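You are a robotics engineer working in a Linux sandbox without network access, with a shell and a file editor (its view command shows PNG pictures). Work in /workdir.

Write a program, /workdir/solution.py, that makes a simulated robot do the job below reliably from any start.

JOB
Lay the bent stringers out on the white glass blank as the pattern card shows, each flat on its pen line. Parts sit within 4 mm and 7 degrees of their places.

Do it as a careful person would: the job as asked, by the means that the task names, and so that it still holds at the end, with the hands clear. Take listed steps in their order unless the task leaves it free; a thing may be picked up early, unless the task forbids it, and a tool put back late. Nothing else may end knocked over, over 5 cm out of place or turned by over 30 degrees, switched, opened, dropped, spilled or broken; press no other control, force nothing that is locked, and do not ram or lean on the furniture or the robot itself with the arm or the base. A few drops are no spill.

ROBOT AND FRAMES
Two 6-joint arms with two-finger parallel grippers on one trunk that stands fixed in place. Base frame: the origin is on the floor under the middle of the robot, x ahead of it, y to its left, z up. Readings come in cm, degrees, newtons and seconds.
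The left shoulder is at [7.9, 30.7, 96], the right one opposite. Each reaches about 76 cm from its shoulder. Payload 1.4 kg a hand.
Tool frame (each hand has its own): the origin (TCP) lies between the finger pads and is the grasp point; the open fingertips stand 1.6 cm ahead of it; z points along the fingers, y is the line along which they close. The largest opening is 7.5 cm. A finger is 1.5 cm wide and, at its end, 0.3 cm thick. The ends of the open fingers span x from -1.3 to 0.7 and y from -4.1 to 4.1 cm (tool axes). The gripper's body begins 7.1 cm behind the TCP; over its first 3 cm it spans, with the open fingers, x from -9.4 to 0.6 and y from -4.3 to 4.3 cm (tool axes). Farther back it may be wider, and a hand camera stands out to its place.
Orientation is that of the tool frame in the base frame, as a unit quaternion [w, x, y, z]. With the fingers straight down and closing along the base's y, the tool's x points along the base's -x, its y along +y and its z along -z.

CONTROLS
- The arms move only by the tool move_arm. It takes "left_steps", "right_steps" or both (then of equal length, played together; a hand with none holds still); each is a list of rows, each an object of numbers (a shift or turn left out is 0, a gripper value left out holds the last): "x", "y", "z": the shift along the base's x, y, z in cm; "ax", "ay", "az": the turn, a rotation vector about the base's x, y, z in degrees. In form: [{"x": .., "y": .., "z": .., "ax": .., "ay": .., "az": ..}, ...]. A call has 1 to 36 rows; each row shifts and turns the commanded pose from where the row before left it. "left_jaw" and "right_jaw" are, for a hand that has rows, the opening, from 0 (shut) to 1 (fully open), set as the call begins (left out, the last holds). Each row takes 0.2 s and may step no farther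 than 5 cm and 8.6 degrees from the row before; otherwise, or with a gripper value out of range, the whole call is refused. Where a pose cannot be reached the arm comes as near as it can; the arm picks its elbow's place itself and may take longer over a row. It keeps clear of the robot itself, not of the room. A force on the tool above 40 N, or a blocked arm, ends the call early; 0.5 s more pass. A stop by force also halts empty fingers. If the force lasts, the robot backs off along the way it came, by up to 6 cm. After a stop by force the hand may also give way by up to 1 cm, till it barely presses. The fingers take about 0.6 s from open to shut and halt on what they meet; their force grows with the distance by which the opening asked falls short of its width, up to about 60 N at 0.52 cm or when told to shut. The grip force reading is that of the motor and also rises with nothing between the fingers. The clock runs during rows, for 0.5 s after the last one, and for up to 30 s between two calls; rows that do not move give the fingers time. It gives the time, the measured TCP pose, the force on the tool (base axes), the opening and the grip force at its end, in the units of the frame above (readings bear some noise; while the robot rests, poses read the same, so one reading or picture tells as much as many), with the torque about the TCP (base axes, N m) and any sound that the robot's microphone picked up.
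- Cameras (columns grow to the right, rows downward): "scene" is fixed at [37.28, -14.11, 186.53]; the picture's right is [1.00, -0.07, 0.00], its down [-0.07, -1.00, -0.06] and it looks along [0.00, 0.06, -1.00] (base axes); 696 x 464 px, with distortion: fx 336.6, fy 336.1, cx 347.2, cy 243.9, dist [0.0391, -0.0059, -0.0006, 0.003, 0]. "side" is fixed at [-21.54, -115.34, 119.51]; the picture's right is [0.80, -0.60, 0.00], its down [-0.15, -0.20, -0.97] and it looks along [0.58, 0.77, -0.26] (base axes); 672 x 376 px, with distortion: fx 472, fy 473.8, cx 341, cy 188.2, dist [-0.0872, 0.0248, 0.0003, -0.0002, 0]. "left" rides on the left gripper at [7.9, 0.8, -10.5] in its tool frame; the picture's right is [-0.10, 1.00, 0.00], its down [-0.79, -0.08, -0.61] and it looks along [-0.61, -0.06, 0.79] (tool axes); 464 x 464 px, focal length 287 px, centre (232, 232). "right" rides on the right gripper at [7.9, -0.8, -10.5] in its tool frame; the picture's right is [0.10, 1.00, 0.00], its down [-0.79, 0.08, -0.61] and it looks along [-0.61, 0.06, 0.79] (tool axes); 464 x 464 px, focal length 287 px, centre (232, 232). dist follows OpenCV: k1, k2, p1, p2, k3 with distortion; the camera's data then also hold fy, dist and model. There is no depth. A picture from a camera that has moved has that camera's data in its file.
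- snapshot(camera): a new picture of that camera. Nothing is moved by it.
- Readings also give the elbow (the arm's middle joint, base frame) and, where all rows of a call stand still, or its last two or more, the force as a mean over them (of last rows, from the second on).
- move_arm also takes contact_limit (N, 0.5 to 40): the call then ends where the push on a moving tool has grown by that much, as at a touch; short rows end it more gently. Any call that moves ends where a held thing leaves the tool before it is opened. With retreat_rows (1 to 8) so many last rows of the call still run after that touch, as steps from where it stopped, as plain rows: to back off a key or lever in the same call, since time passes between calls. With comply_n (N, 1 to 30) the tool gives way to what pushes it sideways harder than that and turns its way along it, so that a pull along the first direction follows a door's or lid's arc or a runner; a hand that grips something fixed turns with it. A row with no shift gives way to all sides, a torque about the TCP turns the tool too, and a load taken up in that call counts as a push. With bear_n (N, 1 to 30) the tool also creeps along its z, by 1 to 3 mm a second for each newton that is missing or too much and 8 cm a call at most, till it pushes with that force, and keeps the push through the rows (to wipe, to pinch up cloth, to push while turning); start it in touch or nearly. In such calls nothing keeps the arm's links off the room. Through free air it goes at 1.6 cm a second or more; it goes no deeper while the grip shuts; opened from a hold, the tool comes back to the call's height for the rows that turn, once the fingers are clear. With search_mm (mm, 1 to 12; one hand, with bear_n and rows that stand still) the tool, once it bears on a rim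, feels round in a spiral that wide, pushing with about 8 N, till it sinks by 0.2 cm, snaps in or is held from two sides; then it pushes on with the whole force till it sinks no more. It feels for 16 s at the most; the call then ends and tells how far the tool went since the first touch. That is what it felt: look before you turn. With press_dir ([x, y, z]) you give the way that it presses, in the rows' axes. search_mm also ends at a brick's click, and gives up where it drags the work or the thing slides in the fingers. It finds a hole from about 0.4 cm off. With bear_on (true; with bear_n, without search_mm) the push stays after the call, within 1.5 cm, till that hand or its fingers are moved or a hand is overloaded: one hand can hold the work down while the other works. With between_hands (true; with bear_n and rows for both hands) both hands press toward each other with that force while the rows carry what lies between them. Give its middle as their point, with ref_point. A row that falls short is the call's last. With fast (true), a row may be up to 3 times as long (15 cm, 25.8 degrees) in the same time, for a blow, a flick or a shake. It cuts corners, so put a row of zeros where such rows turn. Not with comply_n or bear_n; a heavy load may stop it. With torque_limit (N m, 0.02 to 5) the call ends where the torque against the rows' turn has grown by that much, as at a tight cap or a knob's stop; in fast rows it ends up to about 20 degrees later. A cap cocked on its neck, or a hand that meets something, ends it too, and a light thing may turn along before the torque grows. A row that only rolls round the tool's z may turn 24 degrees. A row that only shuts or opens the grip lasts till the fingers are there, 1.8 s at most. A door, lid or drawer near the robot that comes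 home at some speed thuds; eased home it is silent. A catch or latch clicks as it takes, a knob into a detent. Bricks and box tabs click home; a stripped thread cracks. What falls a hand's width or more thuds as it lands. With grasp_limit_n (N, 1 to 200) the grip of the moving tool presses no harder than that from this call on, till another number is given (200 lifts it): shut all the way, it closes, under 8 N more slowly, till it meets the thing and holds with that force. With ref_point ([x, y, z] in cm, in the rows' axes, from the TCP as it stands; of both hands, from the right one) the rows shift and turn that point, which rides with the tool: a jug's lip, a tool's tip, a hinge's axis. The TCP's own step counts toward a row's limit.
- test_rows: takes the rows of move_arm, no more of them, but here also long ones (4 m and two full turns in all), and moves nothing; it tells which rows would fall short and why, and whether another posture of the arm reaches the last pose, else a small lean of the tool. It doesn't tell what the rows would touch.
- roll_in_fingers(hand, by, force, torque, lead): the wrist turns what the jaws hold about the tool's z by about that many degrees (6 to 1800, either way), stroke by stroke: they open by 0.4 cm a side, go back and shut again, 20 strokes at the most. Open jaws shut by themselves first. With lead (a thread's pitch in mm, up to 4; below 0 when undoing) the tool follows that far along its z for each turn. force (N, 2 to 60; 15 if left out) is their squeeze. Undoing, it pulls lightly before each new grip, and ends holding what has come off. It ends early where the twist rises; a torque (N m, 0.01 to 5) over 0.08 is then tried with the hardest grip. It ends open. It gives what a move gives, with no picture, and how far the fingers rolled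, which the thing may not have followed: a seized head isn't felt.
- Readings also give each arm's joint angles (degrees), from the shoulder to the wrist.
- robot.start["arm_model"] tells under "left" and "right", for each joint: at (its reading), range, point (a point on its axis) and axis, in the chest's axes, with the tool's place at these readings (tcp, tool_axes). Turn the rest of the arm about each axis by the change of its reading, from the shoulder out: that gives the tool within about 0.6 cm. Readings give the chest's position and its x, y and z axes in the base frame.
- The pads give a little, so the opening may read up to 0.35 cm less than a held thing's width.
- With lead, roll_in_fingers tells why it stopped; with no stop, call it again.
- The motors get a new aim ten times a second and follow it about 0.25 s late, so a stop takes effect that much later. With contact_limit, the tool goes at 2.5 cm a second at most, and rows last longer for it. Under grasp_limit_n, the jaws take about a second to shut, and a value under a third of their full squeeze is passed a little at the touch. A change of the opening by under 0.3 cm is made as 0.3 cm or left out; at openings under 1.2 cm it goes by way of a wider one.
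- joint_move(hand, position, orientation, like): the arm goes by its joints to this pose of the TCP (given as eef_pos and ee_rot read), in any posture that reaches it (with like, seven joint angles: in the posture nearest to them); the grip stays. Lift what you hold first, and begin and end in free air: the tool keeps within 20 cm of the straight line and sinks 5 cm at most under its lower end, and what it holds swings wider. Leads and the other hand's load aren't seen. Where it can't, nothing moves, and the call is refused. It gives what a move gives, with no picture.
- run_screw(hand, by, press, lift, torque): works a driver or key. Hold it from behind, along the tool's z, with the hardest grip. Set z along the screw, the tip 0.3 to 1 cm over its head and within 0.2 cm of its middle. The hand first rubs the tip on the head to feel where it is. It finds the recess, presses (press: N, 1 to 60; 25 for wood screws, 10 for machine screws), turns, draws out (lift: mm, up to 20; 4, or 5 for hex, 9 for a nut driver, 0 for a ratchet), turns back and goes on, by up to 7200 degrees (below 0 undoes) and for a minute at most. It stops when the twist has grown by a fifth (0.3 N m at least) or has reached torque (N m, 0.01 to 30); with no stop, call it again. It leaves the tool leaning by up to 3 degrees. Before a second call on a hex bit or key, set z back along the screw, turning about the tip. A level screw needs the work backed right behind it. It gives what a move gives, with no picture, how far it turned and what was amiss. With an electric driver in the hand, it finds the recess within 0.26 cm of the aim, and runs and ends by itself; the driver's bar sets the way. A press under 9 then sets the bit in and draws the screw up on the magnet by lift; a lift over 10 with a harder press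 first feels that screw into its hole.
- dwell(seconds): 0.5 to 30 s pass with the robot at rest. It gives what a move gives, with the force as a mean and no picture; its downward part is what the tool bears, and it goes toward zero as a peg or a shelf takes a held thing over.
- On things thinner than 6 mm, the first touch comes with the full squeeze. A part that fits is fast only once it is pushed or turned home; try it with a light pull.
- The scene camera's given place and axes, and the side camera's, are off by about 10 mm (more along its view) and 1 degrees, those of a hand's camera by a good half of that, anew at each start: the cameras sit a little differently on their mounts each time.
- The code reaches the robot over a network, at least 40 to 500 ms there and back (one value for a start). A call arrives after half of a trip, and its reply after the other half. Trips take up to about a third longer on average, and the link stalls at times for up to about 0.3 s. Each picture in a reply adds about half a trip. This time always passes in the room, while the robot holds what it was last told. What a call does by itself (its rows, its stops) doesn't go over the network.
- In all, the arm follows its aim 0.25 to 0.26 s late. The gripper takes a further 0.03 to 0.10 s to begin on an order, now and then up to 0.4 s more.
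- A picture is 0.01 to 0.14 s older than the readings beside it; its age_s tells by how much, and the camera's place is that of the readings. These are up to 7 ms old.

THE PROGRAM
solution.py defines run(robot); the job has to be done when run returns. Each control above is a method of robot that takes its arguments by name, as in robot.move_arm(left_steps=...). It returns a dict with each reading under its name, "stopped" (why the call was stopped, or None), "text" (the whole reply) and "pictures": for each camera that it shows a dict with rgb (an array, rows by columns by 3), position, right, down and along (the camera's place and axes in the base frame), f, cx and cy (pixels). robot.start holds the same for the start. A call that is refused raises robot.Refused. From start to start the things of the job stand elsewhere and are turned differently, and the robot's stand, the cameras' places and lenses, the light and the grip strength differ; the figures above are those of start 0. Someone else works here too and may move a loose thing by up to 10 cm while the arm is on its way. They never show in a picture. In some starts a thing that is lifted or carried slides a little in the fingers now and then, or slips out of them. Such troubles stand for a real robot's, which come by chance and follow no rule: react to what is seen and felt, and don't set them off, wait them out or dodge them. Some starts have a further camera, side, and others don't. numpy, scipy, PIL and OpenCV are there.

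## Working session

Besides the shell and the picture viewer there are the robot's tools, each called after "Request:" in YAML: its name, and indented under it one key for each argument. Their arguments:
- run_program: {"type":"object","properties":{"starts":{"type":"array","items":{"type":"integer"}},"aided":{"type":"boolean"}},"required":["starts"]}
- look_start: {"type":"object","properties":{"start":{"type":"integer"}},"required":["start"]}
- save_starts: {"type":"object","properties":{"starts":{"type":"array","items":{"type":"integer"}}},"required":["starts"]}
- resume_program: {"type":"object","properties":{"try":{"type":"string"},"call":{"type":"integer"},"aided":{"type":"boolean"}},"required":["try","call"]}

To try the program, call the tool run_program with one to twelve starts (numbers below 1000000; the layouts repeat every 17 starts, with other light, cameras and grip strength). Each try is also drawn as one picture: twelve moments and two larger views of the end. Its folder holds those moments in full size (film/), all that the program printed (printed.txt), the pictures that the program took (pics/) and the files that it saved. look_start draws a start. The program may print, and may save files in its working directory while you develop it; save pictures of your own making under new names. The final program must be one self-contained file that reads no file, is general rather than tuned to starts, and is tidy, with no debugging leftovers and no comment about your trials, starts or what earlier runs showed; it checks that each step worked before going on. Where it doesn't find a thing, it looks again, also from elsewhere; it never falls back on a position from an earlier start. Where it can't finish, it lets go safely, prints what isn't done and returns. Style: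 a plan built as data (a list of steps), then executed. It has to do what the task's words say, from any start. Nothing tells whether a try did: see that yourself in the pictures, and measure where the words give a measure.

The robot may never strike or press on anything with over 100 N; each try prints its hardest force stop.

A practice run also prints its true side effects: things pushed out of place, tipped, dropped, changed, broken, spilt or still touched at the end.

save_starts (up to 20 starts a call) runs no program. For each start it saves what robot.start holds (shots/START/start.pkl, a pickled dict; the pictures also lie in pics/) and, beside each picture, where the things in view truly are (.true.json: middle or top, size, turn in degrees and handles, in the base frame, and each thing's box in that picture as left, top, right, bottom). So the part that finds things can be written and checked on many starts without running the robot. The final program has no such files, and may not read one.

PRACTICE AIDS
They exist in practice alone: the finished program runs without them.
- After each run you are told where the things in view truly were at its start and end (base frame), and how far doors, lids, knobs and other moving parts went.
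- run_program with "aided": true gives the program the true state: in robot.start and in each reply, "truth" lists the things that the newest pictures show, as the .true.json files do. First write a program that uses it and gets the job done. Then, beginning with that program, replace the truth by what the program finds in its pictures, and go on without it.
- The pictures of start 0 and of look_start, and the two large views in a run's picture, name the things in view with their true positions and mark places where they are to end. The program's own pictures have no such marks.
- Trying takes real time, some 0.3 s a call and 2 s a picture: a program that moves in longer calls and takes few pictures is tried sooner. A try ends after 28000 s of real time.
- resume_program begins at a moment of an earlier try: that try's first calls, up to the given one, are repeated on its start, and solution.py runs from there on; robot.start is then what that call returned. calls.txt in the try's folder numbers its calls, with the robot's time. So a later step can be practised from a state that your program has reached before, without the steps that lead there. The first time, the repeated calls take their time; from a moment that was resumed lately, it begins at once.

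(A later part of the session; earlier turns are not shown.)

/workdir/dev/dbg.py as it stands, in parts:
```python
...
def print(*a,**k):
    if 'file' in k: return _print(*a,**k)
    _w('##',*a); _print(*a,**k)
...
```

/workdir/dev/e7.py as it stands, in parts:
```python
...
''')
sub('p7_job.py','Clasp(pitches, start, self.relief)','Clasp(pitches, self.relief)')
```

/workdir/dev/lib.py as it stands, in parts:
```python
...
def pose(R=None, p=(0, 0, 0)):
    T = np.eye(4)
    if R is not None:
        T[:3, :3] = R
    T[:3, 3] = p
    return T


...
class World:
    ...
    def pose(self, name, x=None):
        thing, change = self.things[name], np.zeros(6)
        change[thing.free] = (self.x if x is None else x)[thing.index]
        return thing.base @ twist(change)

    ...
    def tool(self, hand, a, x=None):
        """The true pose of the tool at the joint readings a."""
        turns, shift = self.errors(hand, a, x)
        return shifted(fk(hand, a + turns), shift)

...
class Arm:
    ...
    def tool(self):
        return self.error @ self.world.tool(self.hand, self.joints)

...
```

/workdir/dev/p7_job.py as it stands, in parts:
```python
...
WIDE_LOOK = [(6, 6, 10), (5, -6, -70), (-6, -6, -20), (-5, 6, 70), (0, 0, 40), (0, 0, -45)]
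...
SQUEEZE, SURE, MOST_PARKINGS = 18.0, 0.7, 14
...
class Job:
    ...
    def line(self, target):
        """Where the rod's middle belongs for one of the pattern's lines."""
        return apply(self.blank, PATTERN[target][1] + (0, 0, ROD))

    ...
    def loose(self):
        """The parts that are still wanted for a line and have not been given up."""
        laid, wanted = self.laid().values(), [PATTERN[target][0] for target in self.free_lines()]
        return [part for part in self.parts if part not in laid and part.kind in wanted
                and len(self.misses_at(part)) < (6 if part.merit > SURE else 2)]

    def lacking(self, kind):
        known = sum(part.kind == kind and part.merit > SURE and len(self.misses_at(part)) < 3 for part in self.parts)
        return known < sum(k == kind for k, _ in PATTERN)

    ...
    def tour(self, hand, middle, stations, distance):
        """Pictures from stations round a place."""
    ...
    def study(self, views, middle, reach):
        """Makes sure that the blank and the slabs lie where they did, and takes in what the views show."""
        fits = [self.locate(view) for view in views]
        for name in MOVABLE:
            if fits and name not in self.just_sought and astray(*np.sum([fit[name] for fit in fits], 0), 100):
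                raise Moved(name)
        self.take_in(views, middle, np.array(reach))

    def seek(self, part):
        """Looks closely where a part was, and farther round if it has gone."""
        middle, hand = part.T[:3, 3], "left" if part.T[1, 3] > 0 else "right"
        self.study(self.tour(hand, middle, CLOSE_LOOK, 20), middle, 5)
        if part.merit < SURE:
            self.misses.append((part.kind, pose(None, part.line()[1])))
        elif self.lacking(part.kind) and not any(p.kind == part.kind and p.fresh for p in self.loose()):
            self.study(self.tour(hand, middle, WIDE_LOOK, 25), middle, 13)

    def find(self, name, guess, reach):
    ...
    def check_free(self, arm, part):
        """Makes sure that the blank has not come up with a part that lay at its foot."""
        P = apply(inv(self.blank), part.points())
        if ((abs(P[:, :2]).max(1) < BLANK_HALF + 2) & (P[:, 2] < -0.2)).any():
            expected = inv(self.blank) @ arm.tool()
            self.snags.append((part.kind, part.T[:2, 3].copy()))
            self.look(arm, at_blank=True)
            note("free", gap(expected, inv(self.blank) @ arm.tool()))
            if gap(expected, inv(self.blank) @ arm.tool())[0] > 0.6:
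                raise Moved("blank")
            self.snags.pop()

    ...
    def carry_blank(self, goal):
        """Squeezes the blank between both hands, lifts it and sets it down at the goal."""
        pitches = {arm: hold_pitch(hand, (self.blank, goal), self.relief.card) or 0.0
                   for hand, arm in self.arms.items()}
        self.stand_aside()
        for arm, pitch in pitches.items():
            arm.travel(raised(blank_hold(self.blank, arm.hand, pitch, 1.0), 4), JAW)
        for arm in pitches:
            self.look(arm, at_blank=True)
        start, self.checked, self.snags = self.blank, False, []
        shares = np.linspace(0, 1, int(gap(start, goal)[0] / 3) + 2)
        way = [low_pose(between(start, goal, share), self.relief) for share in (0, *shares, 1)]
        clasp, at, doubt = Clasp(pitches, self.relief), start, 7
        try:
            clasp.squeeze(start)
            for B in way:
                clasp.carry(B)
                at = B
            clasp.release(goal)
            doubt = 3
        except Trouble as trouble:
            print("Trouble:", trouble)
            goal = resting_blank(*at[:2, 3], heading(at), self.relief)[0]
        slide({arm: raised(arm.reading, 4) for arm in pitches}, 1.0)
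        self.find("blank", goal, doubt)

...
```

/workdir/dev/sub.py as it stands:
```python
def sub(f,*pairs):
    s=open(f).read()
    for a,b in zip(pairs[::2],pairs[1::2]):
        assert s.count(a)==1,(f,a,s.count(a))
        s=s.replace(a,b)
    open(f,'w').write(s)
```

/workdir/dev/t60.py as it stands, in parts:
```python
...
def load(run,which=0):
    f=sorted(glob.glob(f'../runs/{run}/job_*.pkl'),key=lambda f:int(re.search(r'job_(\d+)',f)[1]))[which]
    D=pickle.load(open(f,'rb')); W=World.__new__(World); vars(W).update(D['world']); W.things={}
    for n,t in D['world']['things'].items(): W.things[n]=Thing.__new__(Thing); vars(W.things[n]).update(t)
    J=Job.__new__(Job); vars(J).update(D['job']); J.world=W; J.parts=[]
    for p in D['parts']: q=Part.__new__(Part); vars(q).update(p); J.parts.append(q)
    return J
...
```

```bash
cd /workdir/dev; grep -E "INJECT|topple|black|bla\[|free|##|STEP f|STEP p|find|CHECK" ../runs/037_start10/debug.txt | cut -c1-200 | sed 's/np.float64//'; awk -F'[][]' '$2>=802 && $2<=830' ../runs/037_start95/debug.txt | cut -c1-190;  awk -F'[][]' '$2>=527 && $2<=556' ../runs/037_start95/debug.txt | cut -c1-190
```

```text
[2] STEP find the blank and the slabs
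[64] PARTS 13 30 bla[47.8 -5.  75.2]1.00 bla[51.5 21.9 75.8]1.00 gre[ 31.5 -49.8  74.8]1.00 bla[37.7  4.8 74.1]0.67 red[ 33.6 -23.4  74.3]1.00 red[ 50.  -33.1  75.8]1.00 red[ 40.4 -29.2  75.3]1.00 red
[72] PARTS 14 4 bla[37.7  4.8 74.1]0.68 bla[42.5  3.  76.2]0.52
[80] PARTS 13 4 bla[46.   1.2 74.2]0.53
[83] PICK v8 black [47.8 -5.  75.2] ->4 right cost 0.7 open 1.7 pr True z [ 0.09  0.16 -0.98] share 0.98 moved 0.00 0.1 t=253
[109] free ((0.08443459803610517), 0.2327830562726137)
[127] PICK v18 black [37.8  4.8 74.1] ->0 right cost 0.6 open 1.7 pr True z [ 0.15  0.13 -0.98] share 0.62 moved 0.09 1.1 t=308
[127] ## Trouble: the black stringer is not where it was
[136] PARTS 13 4 bla[37.7  4.8 74. ]0.66
[304] PICK v57 black [51.6 21.9 75.8] ->2 left cost 1.9 open 1.2 pr False z [ 0.01 -0.01 -1.  ] share 0.98 moved 0.03 0.4 t=547
[352] PICK v66 black [46.1  1.2 74.2] ->6 right cost 0.8 open 1.7 pr True z [-0.    0.09 -1.  ] share 0.93 moved 0.05 0.8 t=607
[360] ## Trouble: the blank is not where it was
[376] find blank [ 42.68 -11.75  75.02] 0.8871774764476474
[376] PARTS 12 6 bla[45.5  1.2 74.2]0.47
[376] STEP fetch stringers from under the blank
[424] find blank [42.86 14.24 76.3 ] 0.7162546931498411
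[424] PARTS 13 6 bla[45.6  1.1 74.1]0.66 blu[49.2 11.8 76.5]0.73
[441] PARTS 14 8 gre[ 45.5 -10.2  74.3]1.00 bla[45.6  1.1 74.4]0.20
[524] PARTS 14 30 bla[45.4  1.  74.4]0.69
[524] STEP put the blank back
[575] find blank [ 42.61 -12.76  74.8 ] 0.8932076590757214
[575] PARTS 13 6 bla[45.3  0.6 74.3]0.63
[588] PARTS 14 6 bla[45.3  0.6 74.3]0.64 blu[ 49.2 -15.1  75. ]0.96
[588] CHECK 12 1:0.06/0 2:0.17/0 3:0.09/0 4:0.13/1 5:0.14/1 7:0.07/0 8:0.14/0 9:0.09/0 10:0.05/0 11:0.10/0 12:0.11/1 13:0.06/1
[649] PARTS 14 30 bla[45.4  0.5 74.3]0.64
[649] STEP fetch stringers from under the blank
[700] find blank [42.86 18.74 76.3 ] 0.7596179443406408
[717] PARTS 14 8 bla[45.5  0.5 74.2]0.93
[720] PICK v123 black [45.5  0.4 74.2] ->0 left cost 0.6 open 1.7 pr True z [ 0.   -0.03 -1.  ] share 0.84 moved 0.09 1.3 t=1717
[728] free ((0.03923163253057902), 0.05309186598347786)
[734] ## Trouble: the blank is not where it was
[750] find blank [42.8  18.63 76.48] 0.7696828281386678
[750] PARTS 14 6 bla[50.  22.4 76.5]1.00
[811] STEP put the blank back
[863] find blank [ 42.61 -11.76  74.8 ] 0.8886061900988098
[876] CHECK 12 0:0.15/0 1:0.13/0 2:0.24/1 3:0.19/1 4:0.17/1 5:0.20/1 7:0.05/0 8:0.15/0 9:0.09/0 11:0.10/0 12:0.12/1 13:0.12/1
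[960] PICK v150 black [38.9 -4.5 75. ] ->2 right cost 0.8 open 1.7 pr True z [ 0.    0.01 -1.  ] share 0.98 moved 0.02 0.2 t=2330
[985] PICK v155 black [38.9 -4.5 75.1] ->2 right cost 0.3 open 1.7 pr True z [ 0.  0. -1.] share 0.98 moved 0.17 0.6 t=2383
[1005] STEP fetch stringers from under the blank
[1033] ## Trouble: the blank slipped from the hands
[1048] find blank [42.6  12.38 76.3 ] 0.7094423695655773
[1106] find blank [42.86 13.49 76.3 ] 0.7486653770441947
[1184] STEP put the blank back
[1234] find blank [ 42.86 -12.51  74.8 ] 0.8978536931359442
[1247] CHECK 6 0:0.20/1 1:0.14/1 2:0.23/1 7:0.11/0 9:0.22/0 11:0.09/1
[1306] ## Trouble: the arm stopped: stopped in row 1 (right hand): the force on the tool passed its limit at 40 N (the readings are from after the stop); the commanded pose is now the measured one
[1340] PICK v224 black [ 35.7 -16.3  75. ] ->4 right cost 0.5 open 1.7 pr True z [-0.01  0.   -1.  ] share 0.98 moved 0.02 0.1 t=3467
[1481] STEP fetch stringers from under the blank
[1510] ## Trouble: the blank slipped from the hands
[1525] find blank [42.88 11.85 76.3 ] 0.7596555719698296
[1585] find blank [42.61 18.24 76.3 ] 0.7530126762300035
[1643] find blank [42.36 20.99 76.3 ] 0.6996959963132736
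[1721] STEP put the blank back
[1773] find blank [ 42.61 -11.26  74.8 ] 0.8856242344228187
[1786] CHECK 4 0:0.23/2 7:0.10/0 12:0.15/0 13:0.12/1
[1796] ## Trouble: the arm stopped: stopped in row 2 (right hand): the force on the tool passed its limit at 40 N (the readings are from after the stop); the commanded pose is now the measured one
[1911] PICK v329 black [ 35.4 -14.5  75. ] ->4 right cost 0.9 open 1.7 pr True z [-0. -0. -1.] share 0.98 moved 0.03 0.5 t=4971
[2011] PICK v349 black [38.8 -4.1 75. ] ->2 right cost 0.8 open 1.7 pr True z [-0.01  0.   -1.  ] share 0.98 moved 0.02 0.1 t=5162
[2099] STEP fetch stringers from under the blank
[2148] find blank [42.61 13.99 76.3 ] 0.7168456380197715
[2226] STEP put the blank back
[2276] find blank [ 42.61 -12.26  74.8 ] 0.8820702133407144
[2289] CHECK 12 1:0.11/0 2:0.13/0 3:0.18/0 4:0.13/0 5:0.07/0 7:0.16/0 8:0.12/1 9:0.14/0 10:0.10/0 11:0.11/0 12:0.15/0 13:0.12/1
[2292] PICK v385 black [49.9 -8.7 74.9] ->0 right cost 0.6 open 1.7 pr True z [ 0.05  0.17 -0.98] share 0.98 moved 0.07 0.2 t=5991
[2320] ## Not done: one of the black lines has no stringer on it
[802] PARTS 14 30 blu[ 48.9 -14.9  75.1]0.90
[802] STEP fetch stringers from under the blank
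[809] blank [ 42.2 -12.6  75. ] roll 0 out 0.9 | [0.3 1.  0.9] [ 0. -1. -1.] F[-1. -0.  1.] | [-0.4 -0.9  0.6] [-0.  0. -0.] F[-4.  1.  2.] 
[810] blank [ 42.2 -12.6  75. ] roll 0 out 0.9 | [0.2 1.  0.5] [ 0. -0. -0.] F[ 1. -0.  1.] | [-0.4 -0.9  0.6] [-0.  0. -0.] F[-4.  0.  1.] 
[811] blank [ 42.2 -12.6  75. ] roll 0 out 0.9 | [ 0.2  0.9 -0. ] [-1.  1.  0.] F[ 2. -1.  4.] | [-0.5 -0.9  0.1] [ 1.  1. -0.] F[-4. -1.  6.] 
[812] blank [ 42.2 -12.6  75. ] roll 0 out -0.0 | [-0.   0.3 -0. ] [-0.  0.  0.] F[-6.  7.  4.] | [-0.4 -0.5  0. ] [-0.  1. -0.] F[-4. -5.  7.] 
[813] blank [ 42.2 -12.6  75. ] roll 0 out -1.0 | [-0.1 -0.3  0.1] [ 1. -0.  0.] F[-3.  8.  7.] | [-0.4 -0.3  0. ] [-2.  1. -0.] F[  0. -10.  13.] 
[814] blank [ 42.2 -12.6  75. ] roll 0 out -2.0 | [-0.1 -0.5  0.1] [ 2. -0.  0.] F[-3. 11.  8.] | [-0.   0.3  0. ] [-2.  1.  0.] F[-6. -8.  8.] 
[815] blank [ 42.2 -12.6  75. ] roll 0 out -3.0 | [-0.2 -0.5  0.1] [ 2. -1.  0.] F[ 4. 10. 11.] | [-0.1  0.4  0. ] [-3.  1.  0.] F[ -4. -16.  15.] 
[816] blank [ 42.2 -12.6  75. ] roll 0 out -4.0 | [-0.3 -0.7  0.1] [ 3. -1.  0.] F[-2. 18. 11.] | [-0.   0.5  0.1] [-3.  1.  0.] F[ -3. -17.  12.] 
[817] blank [ 42.2 -12.6  75. ] roll 0 out -5.0 | [-0.3 -0.8  0.1] [ 3. -1.  0.] F[-1. 20. 10.] | [-0.   0.6  0.1] [-3.  1. -0.] F[ -7. -20.  13.] 
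[818] blank [ 42.2 -12.6  76.2] roll -0 out -5.0 | [-0.2 -0.7 -0.8] [ 3. -1.  1.] F[10.  9.  1.] | [ 0.4  0.5 -0.5] [-3. -0. -0.] F[ -5. -11.  -6.] 
[819] blank [ 42.2 -12.6  76.2] roll -0 out -5.0 | [-0.1 -0.5 -0.7] [ 2. -1.  1.] F[11.  9. -3.] | [ 0.6  0.7 -0.2] [-2. -1. -0.] F[ -4. -12.  -6.] 
[820] blank [ 42.2 -12.6  76.2] roll -0 out -5.0 | [ 0.4 -0.5 -0.3] [ 1. -1.  1.] F[ 6. 10. -5.] | [0.5 0.9 0.1] [-1. -1. -0.] F[ -4. -12.  -5.] 
[821] blank [ 42.2 -12.6  76.2] roll -0 out -5.0 | [ 0.2 -0.6 -0.2] [ 1. -1.  0.] F[ 1. 13. -5.] | [0.6 0.7 0.1] [-1. -1.  0.] F[ -4. -11.  -2.] 
[822] blank [42.2 -9.7 76.2] roll -0 out -5.0 | [-0.6 -0.5 -0.1] [ 1.  1. -0.] F[12.  8. -6.] | [-0.1  0.8  0.2] [-0.  0.  1.] F[ -6. -15.  -3.] 
[823] blank [42.2 -6.9 77.2] roll 5 out -5.0 | [-0.5 -1.3  0.4] [-2.  1. -1.] F[12.  9. -4.] | [ 0.   0.  -0.2] [-2.  0. -1.] F[ -3. -14.  -2.] 
[824] blank [42.2 -4.1 77.3] roll 5 out -5.0 | [-0.4 -0.7  0.1] [ 0.  1. -1.] F[11. 10. -4.] | [-0.4  0.7 -0.1] [-1.  2. -0.] F[ -9. -15.  -2.] 
[825] blank [42.3 -1.3 77.3] roll 5 out -5.0 | [-0.2 -0.5  0. ] [ 0.  0. -0.] F[12. 11. -4.] | [-0.4  0.8  0. ] [ 0.  1. -0.] F[ -8. -16.  -2.] 
[826] blank [42.3  1.5 77.4] roll 6 out -5.0 | [-0.1 -0.7  0. ] [-0. -0. -0.] F[ 9. 11. -3.] | [-0.   0.6 -0.1] [0. 1. 0.] F[ -9. -16.  -3.] 
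[827] blank [42.3  4.3 77.7] roll 3 out -5.0 | [ 0.4 -0.2 -0.1] [ 2. -1. -0.] F[10. 12. -5.] | [0.8 1.  0.2] [ 1. -2.  1.] F[-10. -15.  -2.] 
[828] blank [42.3  7.1 77.8] roll 2 out -5.0 | [ 0.2 -0.7 -0. ] [ 1. -1. -1.] F[ 7. 11. -4.] | [0.4 0.5 0. ] [ 0. -1.  0.] F[ -9. -16.  -2.] 
[829] blank [42.3  9.9 77.9] roll 2 out -5.0 | [-2.1 -4.7  1.7] [-11.   5.   1.] F[ 4. -1. -0.] | [2.4 4.5 2.7] [11. -5.  1.] F[-4. -3.  1.] 
[829] ## Trouble: the blank slipped from the hands
[527] PARTS 13 30 
[527] STEP fetch stringers from under the blank
[534] blank [ 42.4 -11.6  75. ] roll 1 out 0.9 | [0.4 0.9 0.7] [ 0. -0. -0.] F[-3.  1.  1.] | [-0.3 -0.9  0.7] [-0. -0.  0.] F[-1. -1.  3.] 
[535] blank [ 42.4 -11.6  75. ] roll 1 out 0.9 | [0.3 0.9 0.7] [ 0. -0. -0.] F[-0. -0.  1.] | [-0.4 -1.   0.6] [-0.  0.  0.] F[-3.  0.  1.] 
[536] blank [ 42.4 -11.6  75. ] roll 1 out 0.9 | [ 0.2  1.  -0. ] [ 0.  0. -0.] F[-6.  3.  2.] | [-0.4 -0.9  0. ] [-0.  0.  0.] F[-3. -2.  8.] 
[537] blank [ 42.4 -11.6  75. ] roll 1 out -0.0 | [ 0.   0.2 -0. ] [ 0.  0. -0.] F[-6.  4.  3.] | [-0.5 -0.8  0. ] [-1.  1. -0.] F[-2. -8. 13.] 
[538] blank [ 42.4 -11.6  75. ] roll 1 out -1.0 | [-0.1 -0.3 -0.1] [1. 0. 0.] F[-5.  8.  5.] | [-0.1  0.2  0.1] [-1.  1. -0.] F[ 0. -4.  6.] 
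[539] blank [ 42.4 -11.6  75. ] roll 1 out -2.0 | [-0.2 -0.5 -0.1] [ 2. -0.  0.] F[ 7.  5. 10.] | [-0.   0.4  0. ] [-2.  0.  0.] F[ -1. -12.  13.] 
[540] blank [ 42.4 -11.6  75. ] roll 1 out -3.0 | [-0.3 -0.6 -0.1] [ 3. -1.  0.] F[-4. 14.  8.] | [-0.   0.5  0. ] [-3.  1.  0.] F[ -7. -14.  13.] 
[541] blank [ 42.4 -11.6  75. ] roll 1 out -4.0 | [-0.3 -0.7 -0.2] [ 3. -0.  1.] F[-4. 16. 11.] | [0.  0.6 0.1] [-3.  1. -0.] F[ -4. -18.  12.] 
[542] blank [ 42.4 -11.6  75. ] roll 1 out -5.0 | [-0.4 -0.8 -0.1] [ 3. -1.  1.] F[ 9. 14. 13.] | [0.  0.6 0.1] [-4.  1.  0.] F[ -1. -22.  15.] 
[543] blank [ 42.4 -11.6  76.2] roll 0 out -5.0 | [ 0.2 -0.6 -0.7] [ 3. -2.  1.] F[ 6. 11. -2.] | [ 0.5  0.7 -0.4] [-3. -0. -0.] F[ -3. -12.  -6.] 
[544] blank [ 42.4 -11.6  76.2] roll 0 out -5.0 | [ 0.3 -0.4 -0.7] [ 2. -1.  1.] F[11.  7. -6.] | [0.5 1.  0. ] [-0. -0. -1.] F[ -6. -12.  -6.] 
[545] blank [ 42.4 -11.6  76.2] roll 0 out -5.0 | [-0.  -0.5 -0.5] [ 1. -1.  0.] F[13.  6. -6.] | [0.3 0.8 0.1] [-0. -0. -0.] F[  0. -11.  -6.] 
[546] blank [ 42.4 -11.6  76.2] roll 0 out -5.0 | [-0.1 -0.6 -0.2] [ 0. -0.  0.] F[12.  8. -6.] | [0.2 0.7 0.1] [-0.  0. -0.] F[ -4. -10.  -3.] 
[547] blank [ 42.4 -11.6  76.2] roll 0 out -5.0 | [ 0.  -0.7  0.1] [ 0. -1.  0.] F[12.  7. -6.] | [0.2 0.6 0.1] [-0.  0. -0.] F[ -2. -11.  -2.] 
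[548] blank [42.4 -8.8 76.9] roll 3 out -5.0 | [-0.6 -1.2  0.3] [-2.  1. -1.] F[11.  7. -5.] | [-0.2  0.1 -0.3] [-2.  1.  0.] F[ -4. -13.  -4.] 
[549] blank [42.4 -6.  77.2] roll 5 out -5.0 | [-0.3 -1.   0.3] [-1.  1. -1.] F[12.  9. -3.] | [-0.1  0.4 -0.2] [-2.  1. -1.] F[ -4. -13.  -4.] 
[550] blank [42.4 -3.1 77.3] roll 5 out -5.0 | [-0.4 -0.6 -0. ] [-0.  0. -1.] F[11. 10. -4.] | [-0.2  0.7  0. ] [-0.  1. -0.] F[-10. -14.  -4.] 
[551] blank [42.4 -0.3 77.3] roll 5 out -5.0 | [-0.2 -0.5 -0.1] [ 0. -0. -1.] F[11. 10. -3.] | [-0.2  0.8  0.2] [1. 1. 0.] F[ -4. -14.  -3.] 
[552] blank [42.4  2.5 77.6] roll 3 out -5.0 | [ 0.1 -0.2 -0.1] [ 2. -1.  0.] F[10. 10. -4.] | [0.5 1.  0.2] [ 2. -1.  1.] F[ -8. -14.  -4.] 
[553] blank [42.4  5.3 77.7] roll 2 out -5.0 | [ 0.1 -0.7  0. ] [ 1. -1. -1.] F[ 5. 10. -4.] | [0.5 0.6 0. ] [ 0. -1.  1.] F[-10. -16.  -3.] 
[554] blank [42.4  8.2 77.8] roll 2 out -5.0 | [ 0.1 -0.7 -0. ] [-0. -0. -1.] F[ 7. 10. -5.] | [ 0.3  0.5 -0.1] [ 0. -0.  0.] F[-10. -15.  -2.] 
[555] blank [42.4 11.  77.9] roll 2 out -5.0 | [-0.1 -0.8  0. ] [-1. -0. -1.] F[10. 10. -6.] | [0.1 0.5 0. ] [-0. -0.  0.] F[-10. -15.  -3.] 
[556] blank [42.4 13.8 77.9] roll 1 out -5.0 | [-0.1 -0.7  0.2] [-0. -0. -1.] F[ 0.  9. -3.] | [ 0.2  0.5 -0.1] [-0. -0.  0.] F[-10. -16.  -3.] 
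```

```bash
cd /workdir/dev; export OMP_NUM_THREADS=1 OPENBLAS_NUM_THREADS=1; awk -F'[][]' '$2>=940 && $2<=1056' ../runs/037_start95/debug.txt | grep -v "] blank" | cut -c1-190; python3 - <<'E'
import pickle,cv2,numpy as np
V=pickle.load(open('../runs/037_start95/views.pkl','rb'))
S=[v for v in V if 948<v['n']<=970]
print([(v['n'],v['tag']) for v in S])
ims=[]
for v in S[:8]:
    im=cv2.imdecode(v['rgb'],1)[...,::-1].astype(np.float32)/255
    Q=(np.array([44,2,74.2])-v['T'][:3,3])@v['T'][:3,:3]; u=(Q[:2]/Q[2]*v['f']+v['centre']).astype(int)
    im=np.pad(im,((400,400),(400,400),(0,0))); u=np.clip(u,-250,700)+400
    ims.append(cv2.resize((im[u[1]-110:u[1]+110,u[0]-110:u[0]+110]**0.55*255).astype(np.uint8),None,fx=2,fy=2))
cv2.imwrite('m.png',np.vstack([np.hstack(ims[:4]),np.hstack(ims[4:8])]))
E
```

```text
[948] find blank [42.87 18.82 76.3 ] 0.7655372922716959
[948]    weak blank [26 13]/[30 73] slack 1 mv 0.1
[948]    weak blank [25 52]/[42 70] slack 1 mv 0.3
[948] PARTS 13 6 red[37.  27.6 76.5]1.00
[965] PARTS 13 8 
[967] PICK v161 orange [ 54.8 -23.4  74.2] ->12 right cost 4.4 open 1.7 pr True z [ 0.4  -0.5  -0.77] share 0.97 moved 0.16 0.8 t=2288
[972]   shut w 0.21 off [-0.12  0.23  0.18] F [0. 3. 7.]
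[976]   hover v162 share 0.93 off [ 0.22 -0.33  2.22] ang 6.1 grip [0.52 0.73 1.43] n [-0.68 -0.09 -0.73] F [-0.  0.  2.] sl 1 [32 12]/[35 17]
[979] ## Trouble: the blank is not where it was
[995] find blank [42.79 18.54 76.34] 0.7655501184428202
[995]    weak blank [27 33]/[36 43] slack 1 mv 0.5
[995] PARTS 13 6 ora[44.1 18.7 76.5]1.00
[1056]    weak blank [12 11]/[12 31] slack 3 mv 0.0
[1056]    weak blank [ 3 32]/[10 52] slack 1 mv 0.0
[1056] PARTS 14 30 blu[49.4 16.7 76.5]0.91
[1056] STEP put the blank back
[(965, 'scan'), (965, 'scan'), (965, 'scan'), (965, 'scan'), (965, 'scan'), (965, 'scan'), (965, 'scan'), (965, 'scan'), (967, 'pick')]
```

View /workdir/dev/m.png

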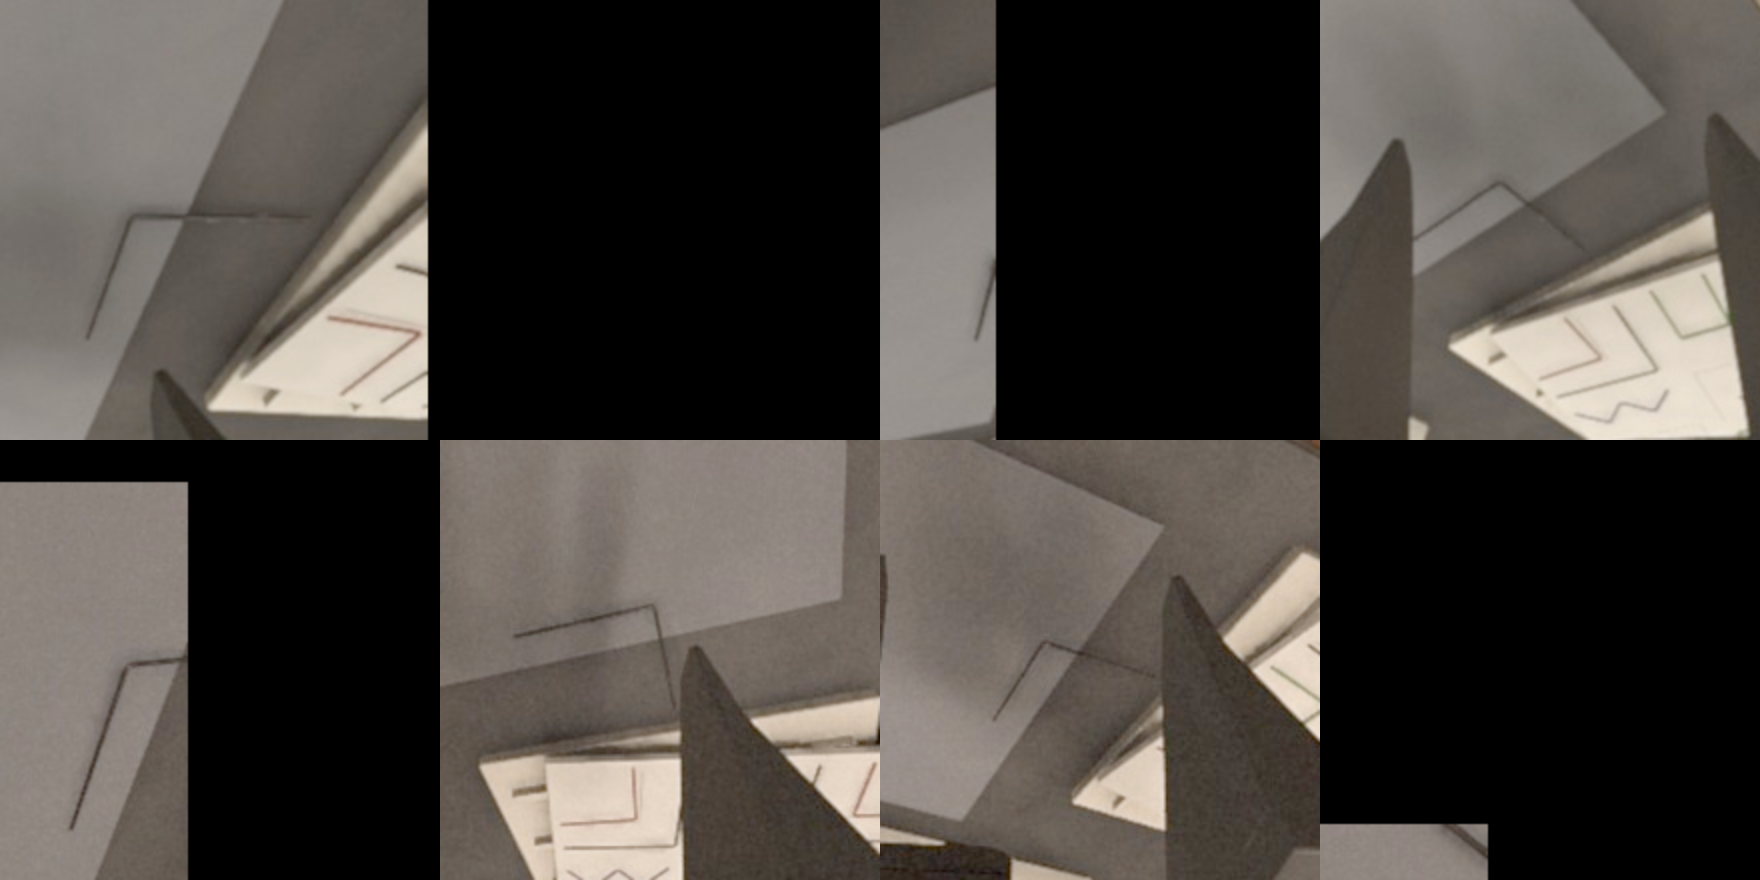

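```bash
cd /workdir/dev; export OMP_NUM_THREADS=1 OPENBLAS_NUM_THREADS=1; python3 - <<'E'
from sub import sub
f='p7_job.py'
sub(f,'''        if part.merit < SURE:
            self.misses.append((part.kind, pose(None, part.line()[1])))
        elif self.lacking(part.kind) and not any(p.kind == part.kind and p.fresh for p in self.loose()):
            self.study(self.tour(hand, middle, WIDE_LOOK, 25), middle, 13)
''','''        if any(other.kind == part.kind and other.fresh for other in self.loose()):
            return
        if part.merit < SURE:
            self.misses.append((part.kind, pose(None, part.line()[1])))
        elif self.lacking(part.kind):
            self.study(self.tour(hand, middle, WIDE_LOOK, 25), middle, 13)
''')
sub(f,"        start, self.checked, self.snags = self.blank, False, []\n","        start, self.checked, self.snags, self.misses = self.blank, False, [], []\n")
sub(f,"@ arm.tool())[0] > 0.6:\n                raise Moved","@ arm.tool())[0] > 0.42:\n                raise Moved")
E
grep -n "def advance" -A14 p7_job.py; for r in 3 4 5 6 10 95; do grep -h "free" ../runs/037_start$r/debug.txt | sed 's/np.float64//' | awk '{printf "%.2f ", substr($3,3,6)}'; done
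```

```text
462:    def advance(self):
463-        """Makes the next move, or takes the look that it needs; tells whether nothing is left to do."""
464-        move = self.next_move()
465-        for part in self.loose():
466-            if part.stale and (not move or part is move.part or self.in_the_way(part)):
467-                self.seek(part)
468-                return False
469-        if move:
470-            self.transfer(move)
471-        return not move
472-
473-    # Moving the blank
474-
475-    def aside_pose(self):
476-        """The place for the blank that bares the most of what it has hidden so far, or None."""
0.19 0.15 0.07 0.26 0.09 0.21 0.08 0.04 0.50 0.05 0.15 0.77 
```

```bash
cd /workdir/dev; ls; wc -l p[0-9]_*.py; awk 'length>120' p[0-9]_*.py; cat build.sh final.sh
```

```text
004_start10.pkl
004_start6.pkl
__pycache__
b1.py
b2.py
b3.py
b4.py
b5.py
b6.py
b7.py
b8.py
b9.py
bak
bench.py
build.sh
chk.py
cmp.py
common.py
dbg.py
devlib.py
e1.py
e2.py
e3.py
e4.py
e5.py
e6.py
e7.py
end77.png
final.sh
g1.py
g2.py
g3.py
h1.py
h2.py
inject.py
inject2.py
kin0.py
lg.sh
lib.py
lib_a.py
m.png
m77.png
mk.py
ms.py
old_p4.txt
p0_kin.py
p1_model.py
p2_view.py
p3_world.py
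p4_parts.py
p5_arm.py
p6_grasp.py
p7_job.py
probe1.py
probe2.py
probe3.py
probe4.py
r.py
replay.py
rp.py
s.py
s2.py
s3.py
s4.py
s5.py
s6.py
sub.py
t1.py
t10.py
t11.py
t12.py
t13.py
t14.py
t15.py
t16.py
t17.py
t18.py
t19.py
t2.py
t20.py
t21.py
t22.py
t23.py
t24.py
t25.py
t26.py
t27.py
t28.py
t29.py
t3.py
t30.py
t31.py
t32.py
t4.py
t40.py
t41.py
t42.py
t43.py
t44.py
t45.py
t5.py
t50.py
t6.py
t60.py
t61.py
t62.py
t7.py
t8.py
t9.py
tr.sh
truths.txt
v.py
x_beam.py
x_lift.py
x_tip.py
   183 p0_kin.py
    57 p1_model.py
   156 p2_view.py
   489 p3_world.py
   325 p4_parts.py
   204 p5_arm.py
   313 p6_grasp.py
   629 p7_job.py
  2356 total
#!/bin/bash
# build.sh [extra files]: library -> lib.py ; library + extra -> ../solution.py
cd /workdir/dev; cat p[0-9]_*.py > lib.py; cat lib.py "$@" > ../solution.py
#!/bin/bash
# final.sh: the library without its log hooks -> ../solution.py
cd /workdir/dev; cat p[0-9]_*.py > lib.py
python3 - <<'PY'
import re
s=open('lib.py').read()
s=s.replace('def note(*a):\n    pass\n\n\n','')
s=re.sub(r'^ +note\(.*\)\n','',s,flags=re.M)
assert 'note(' not in s
compile(s,'solution.py','exec')
open('../solution.py','w').write(s)
PY
```

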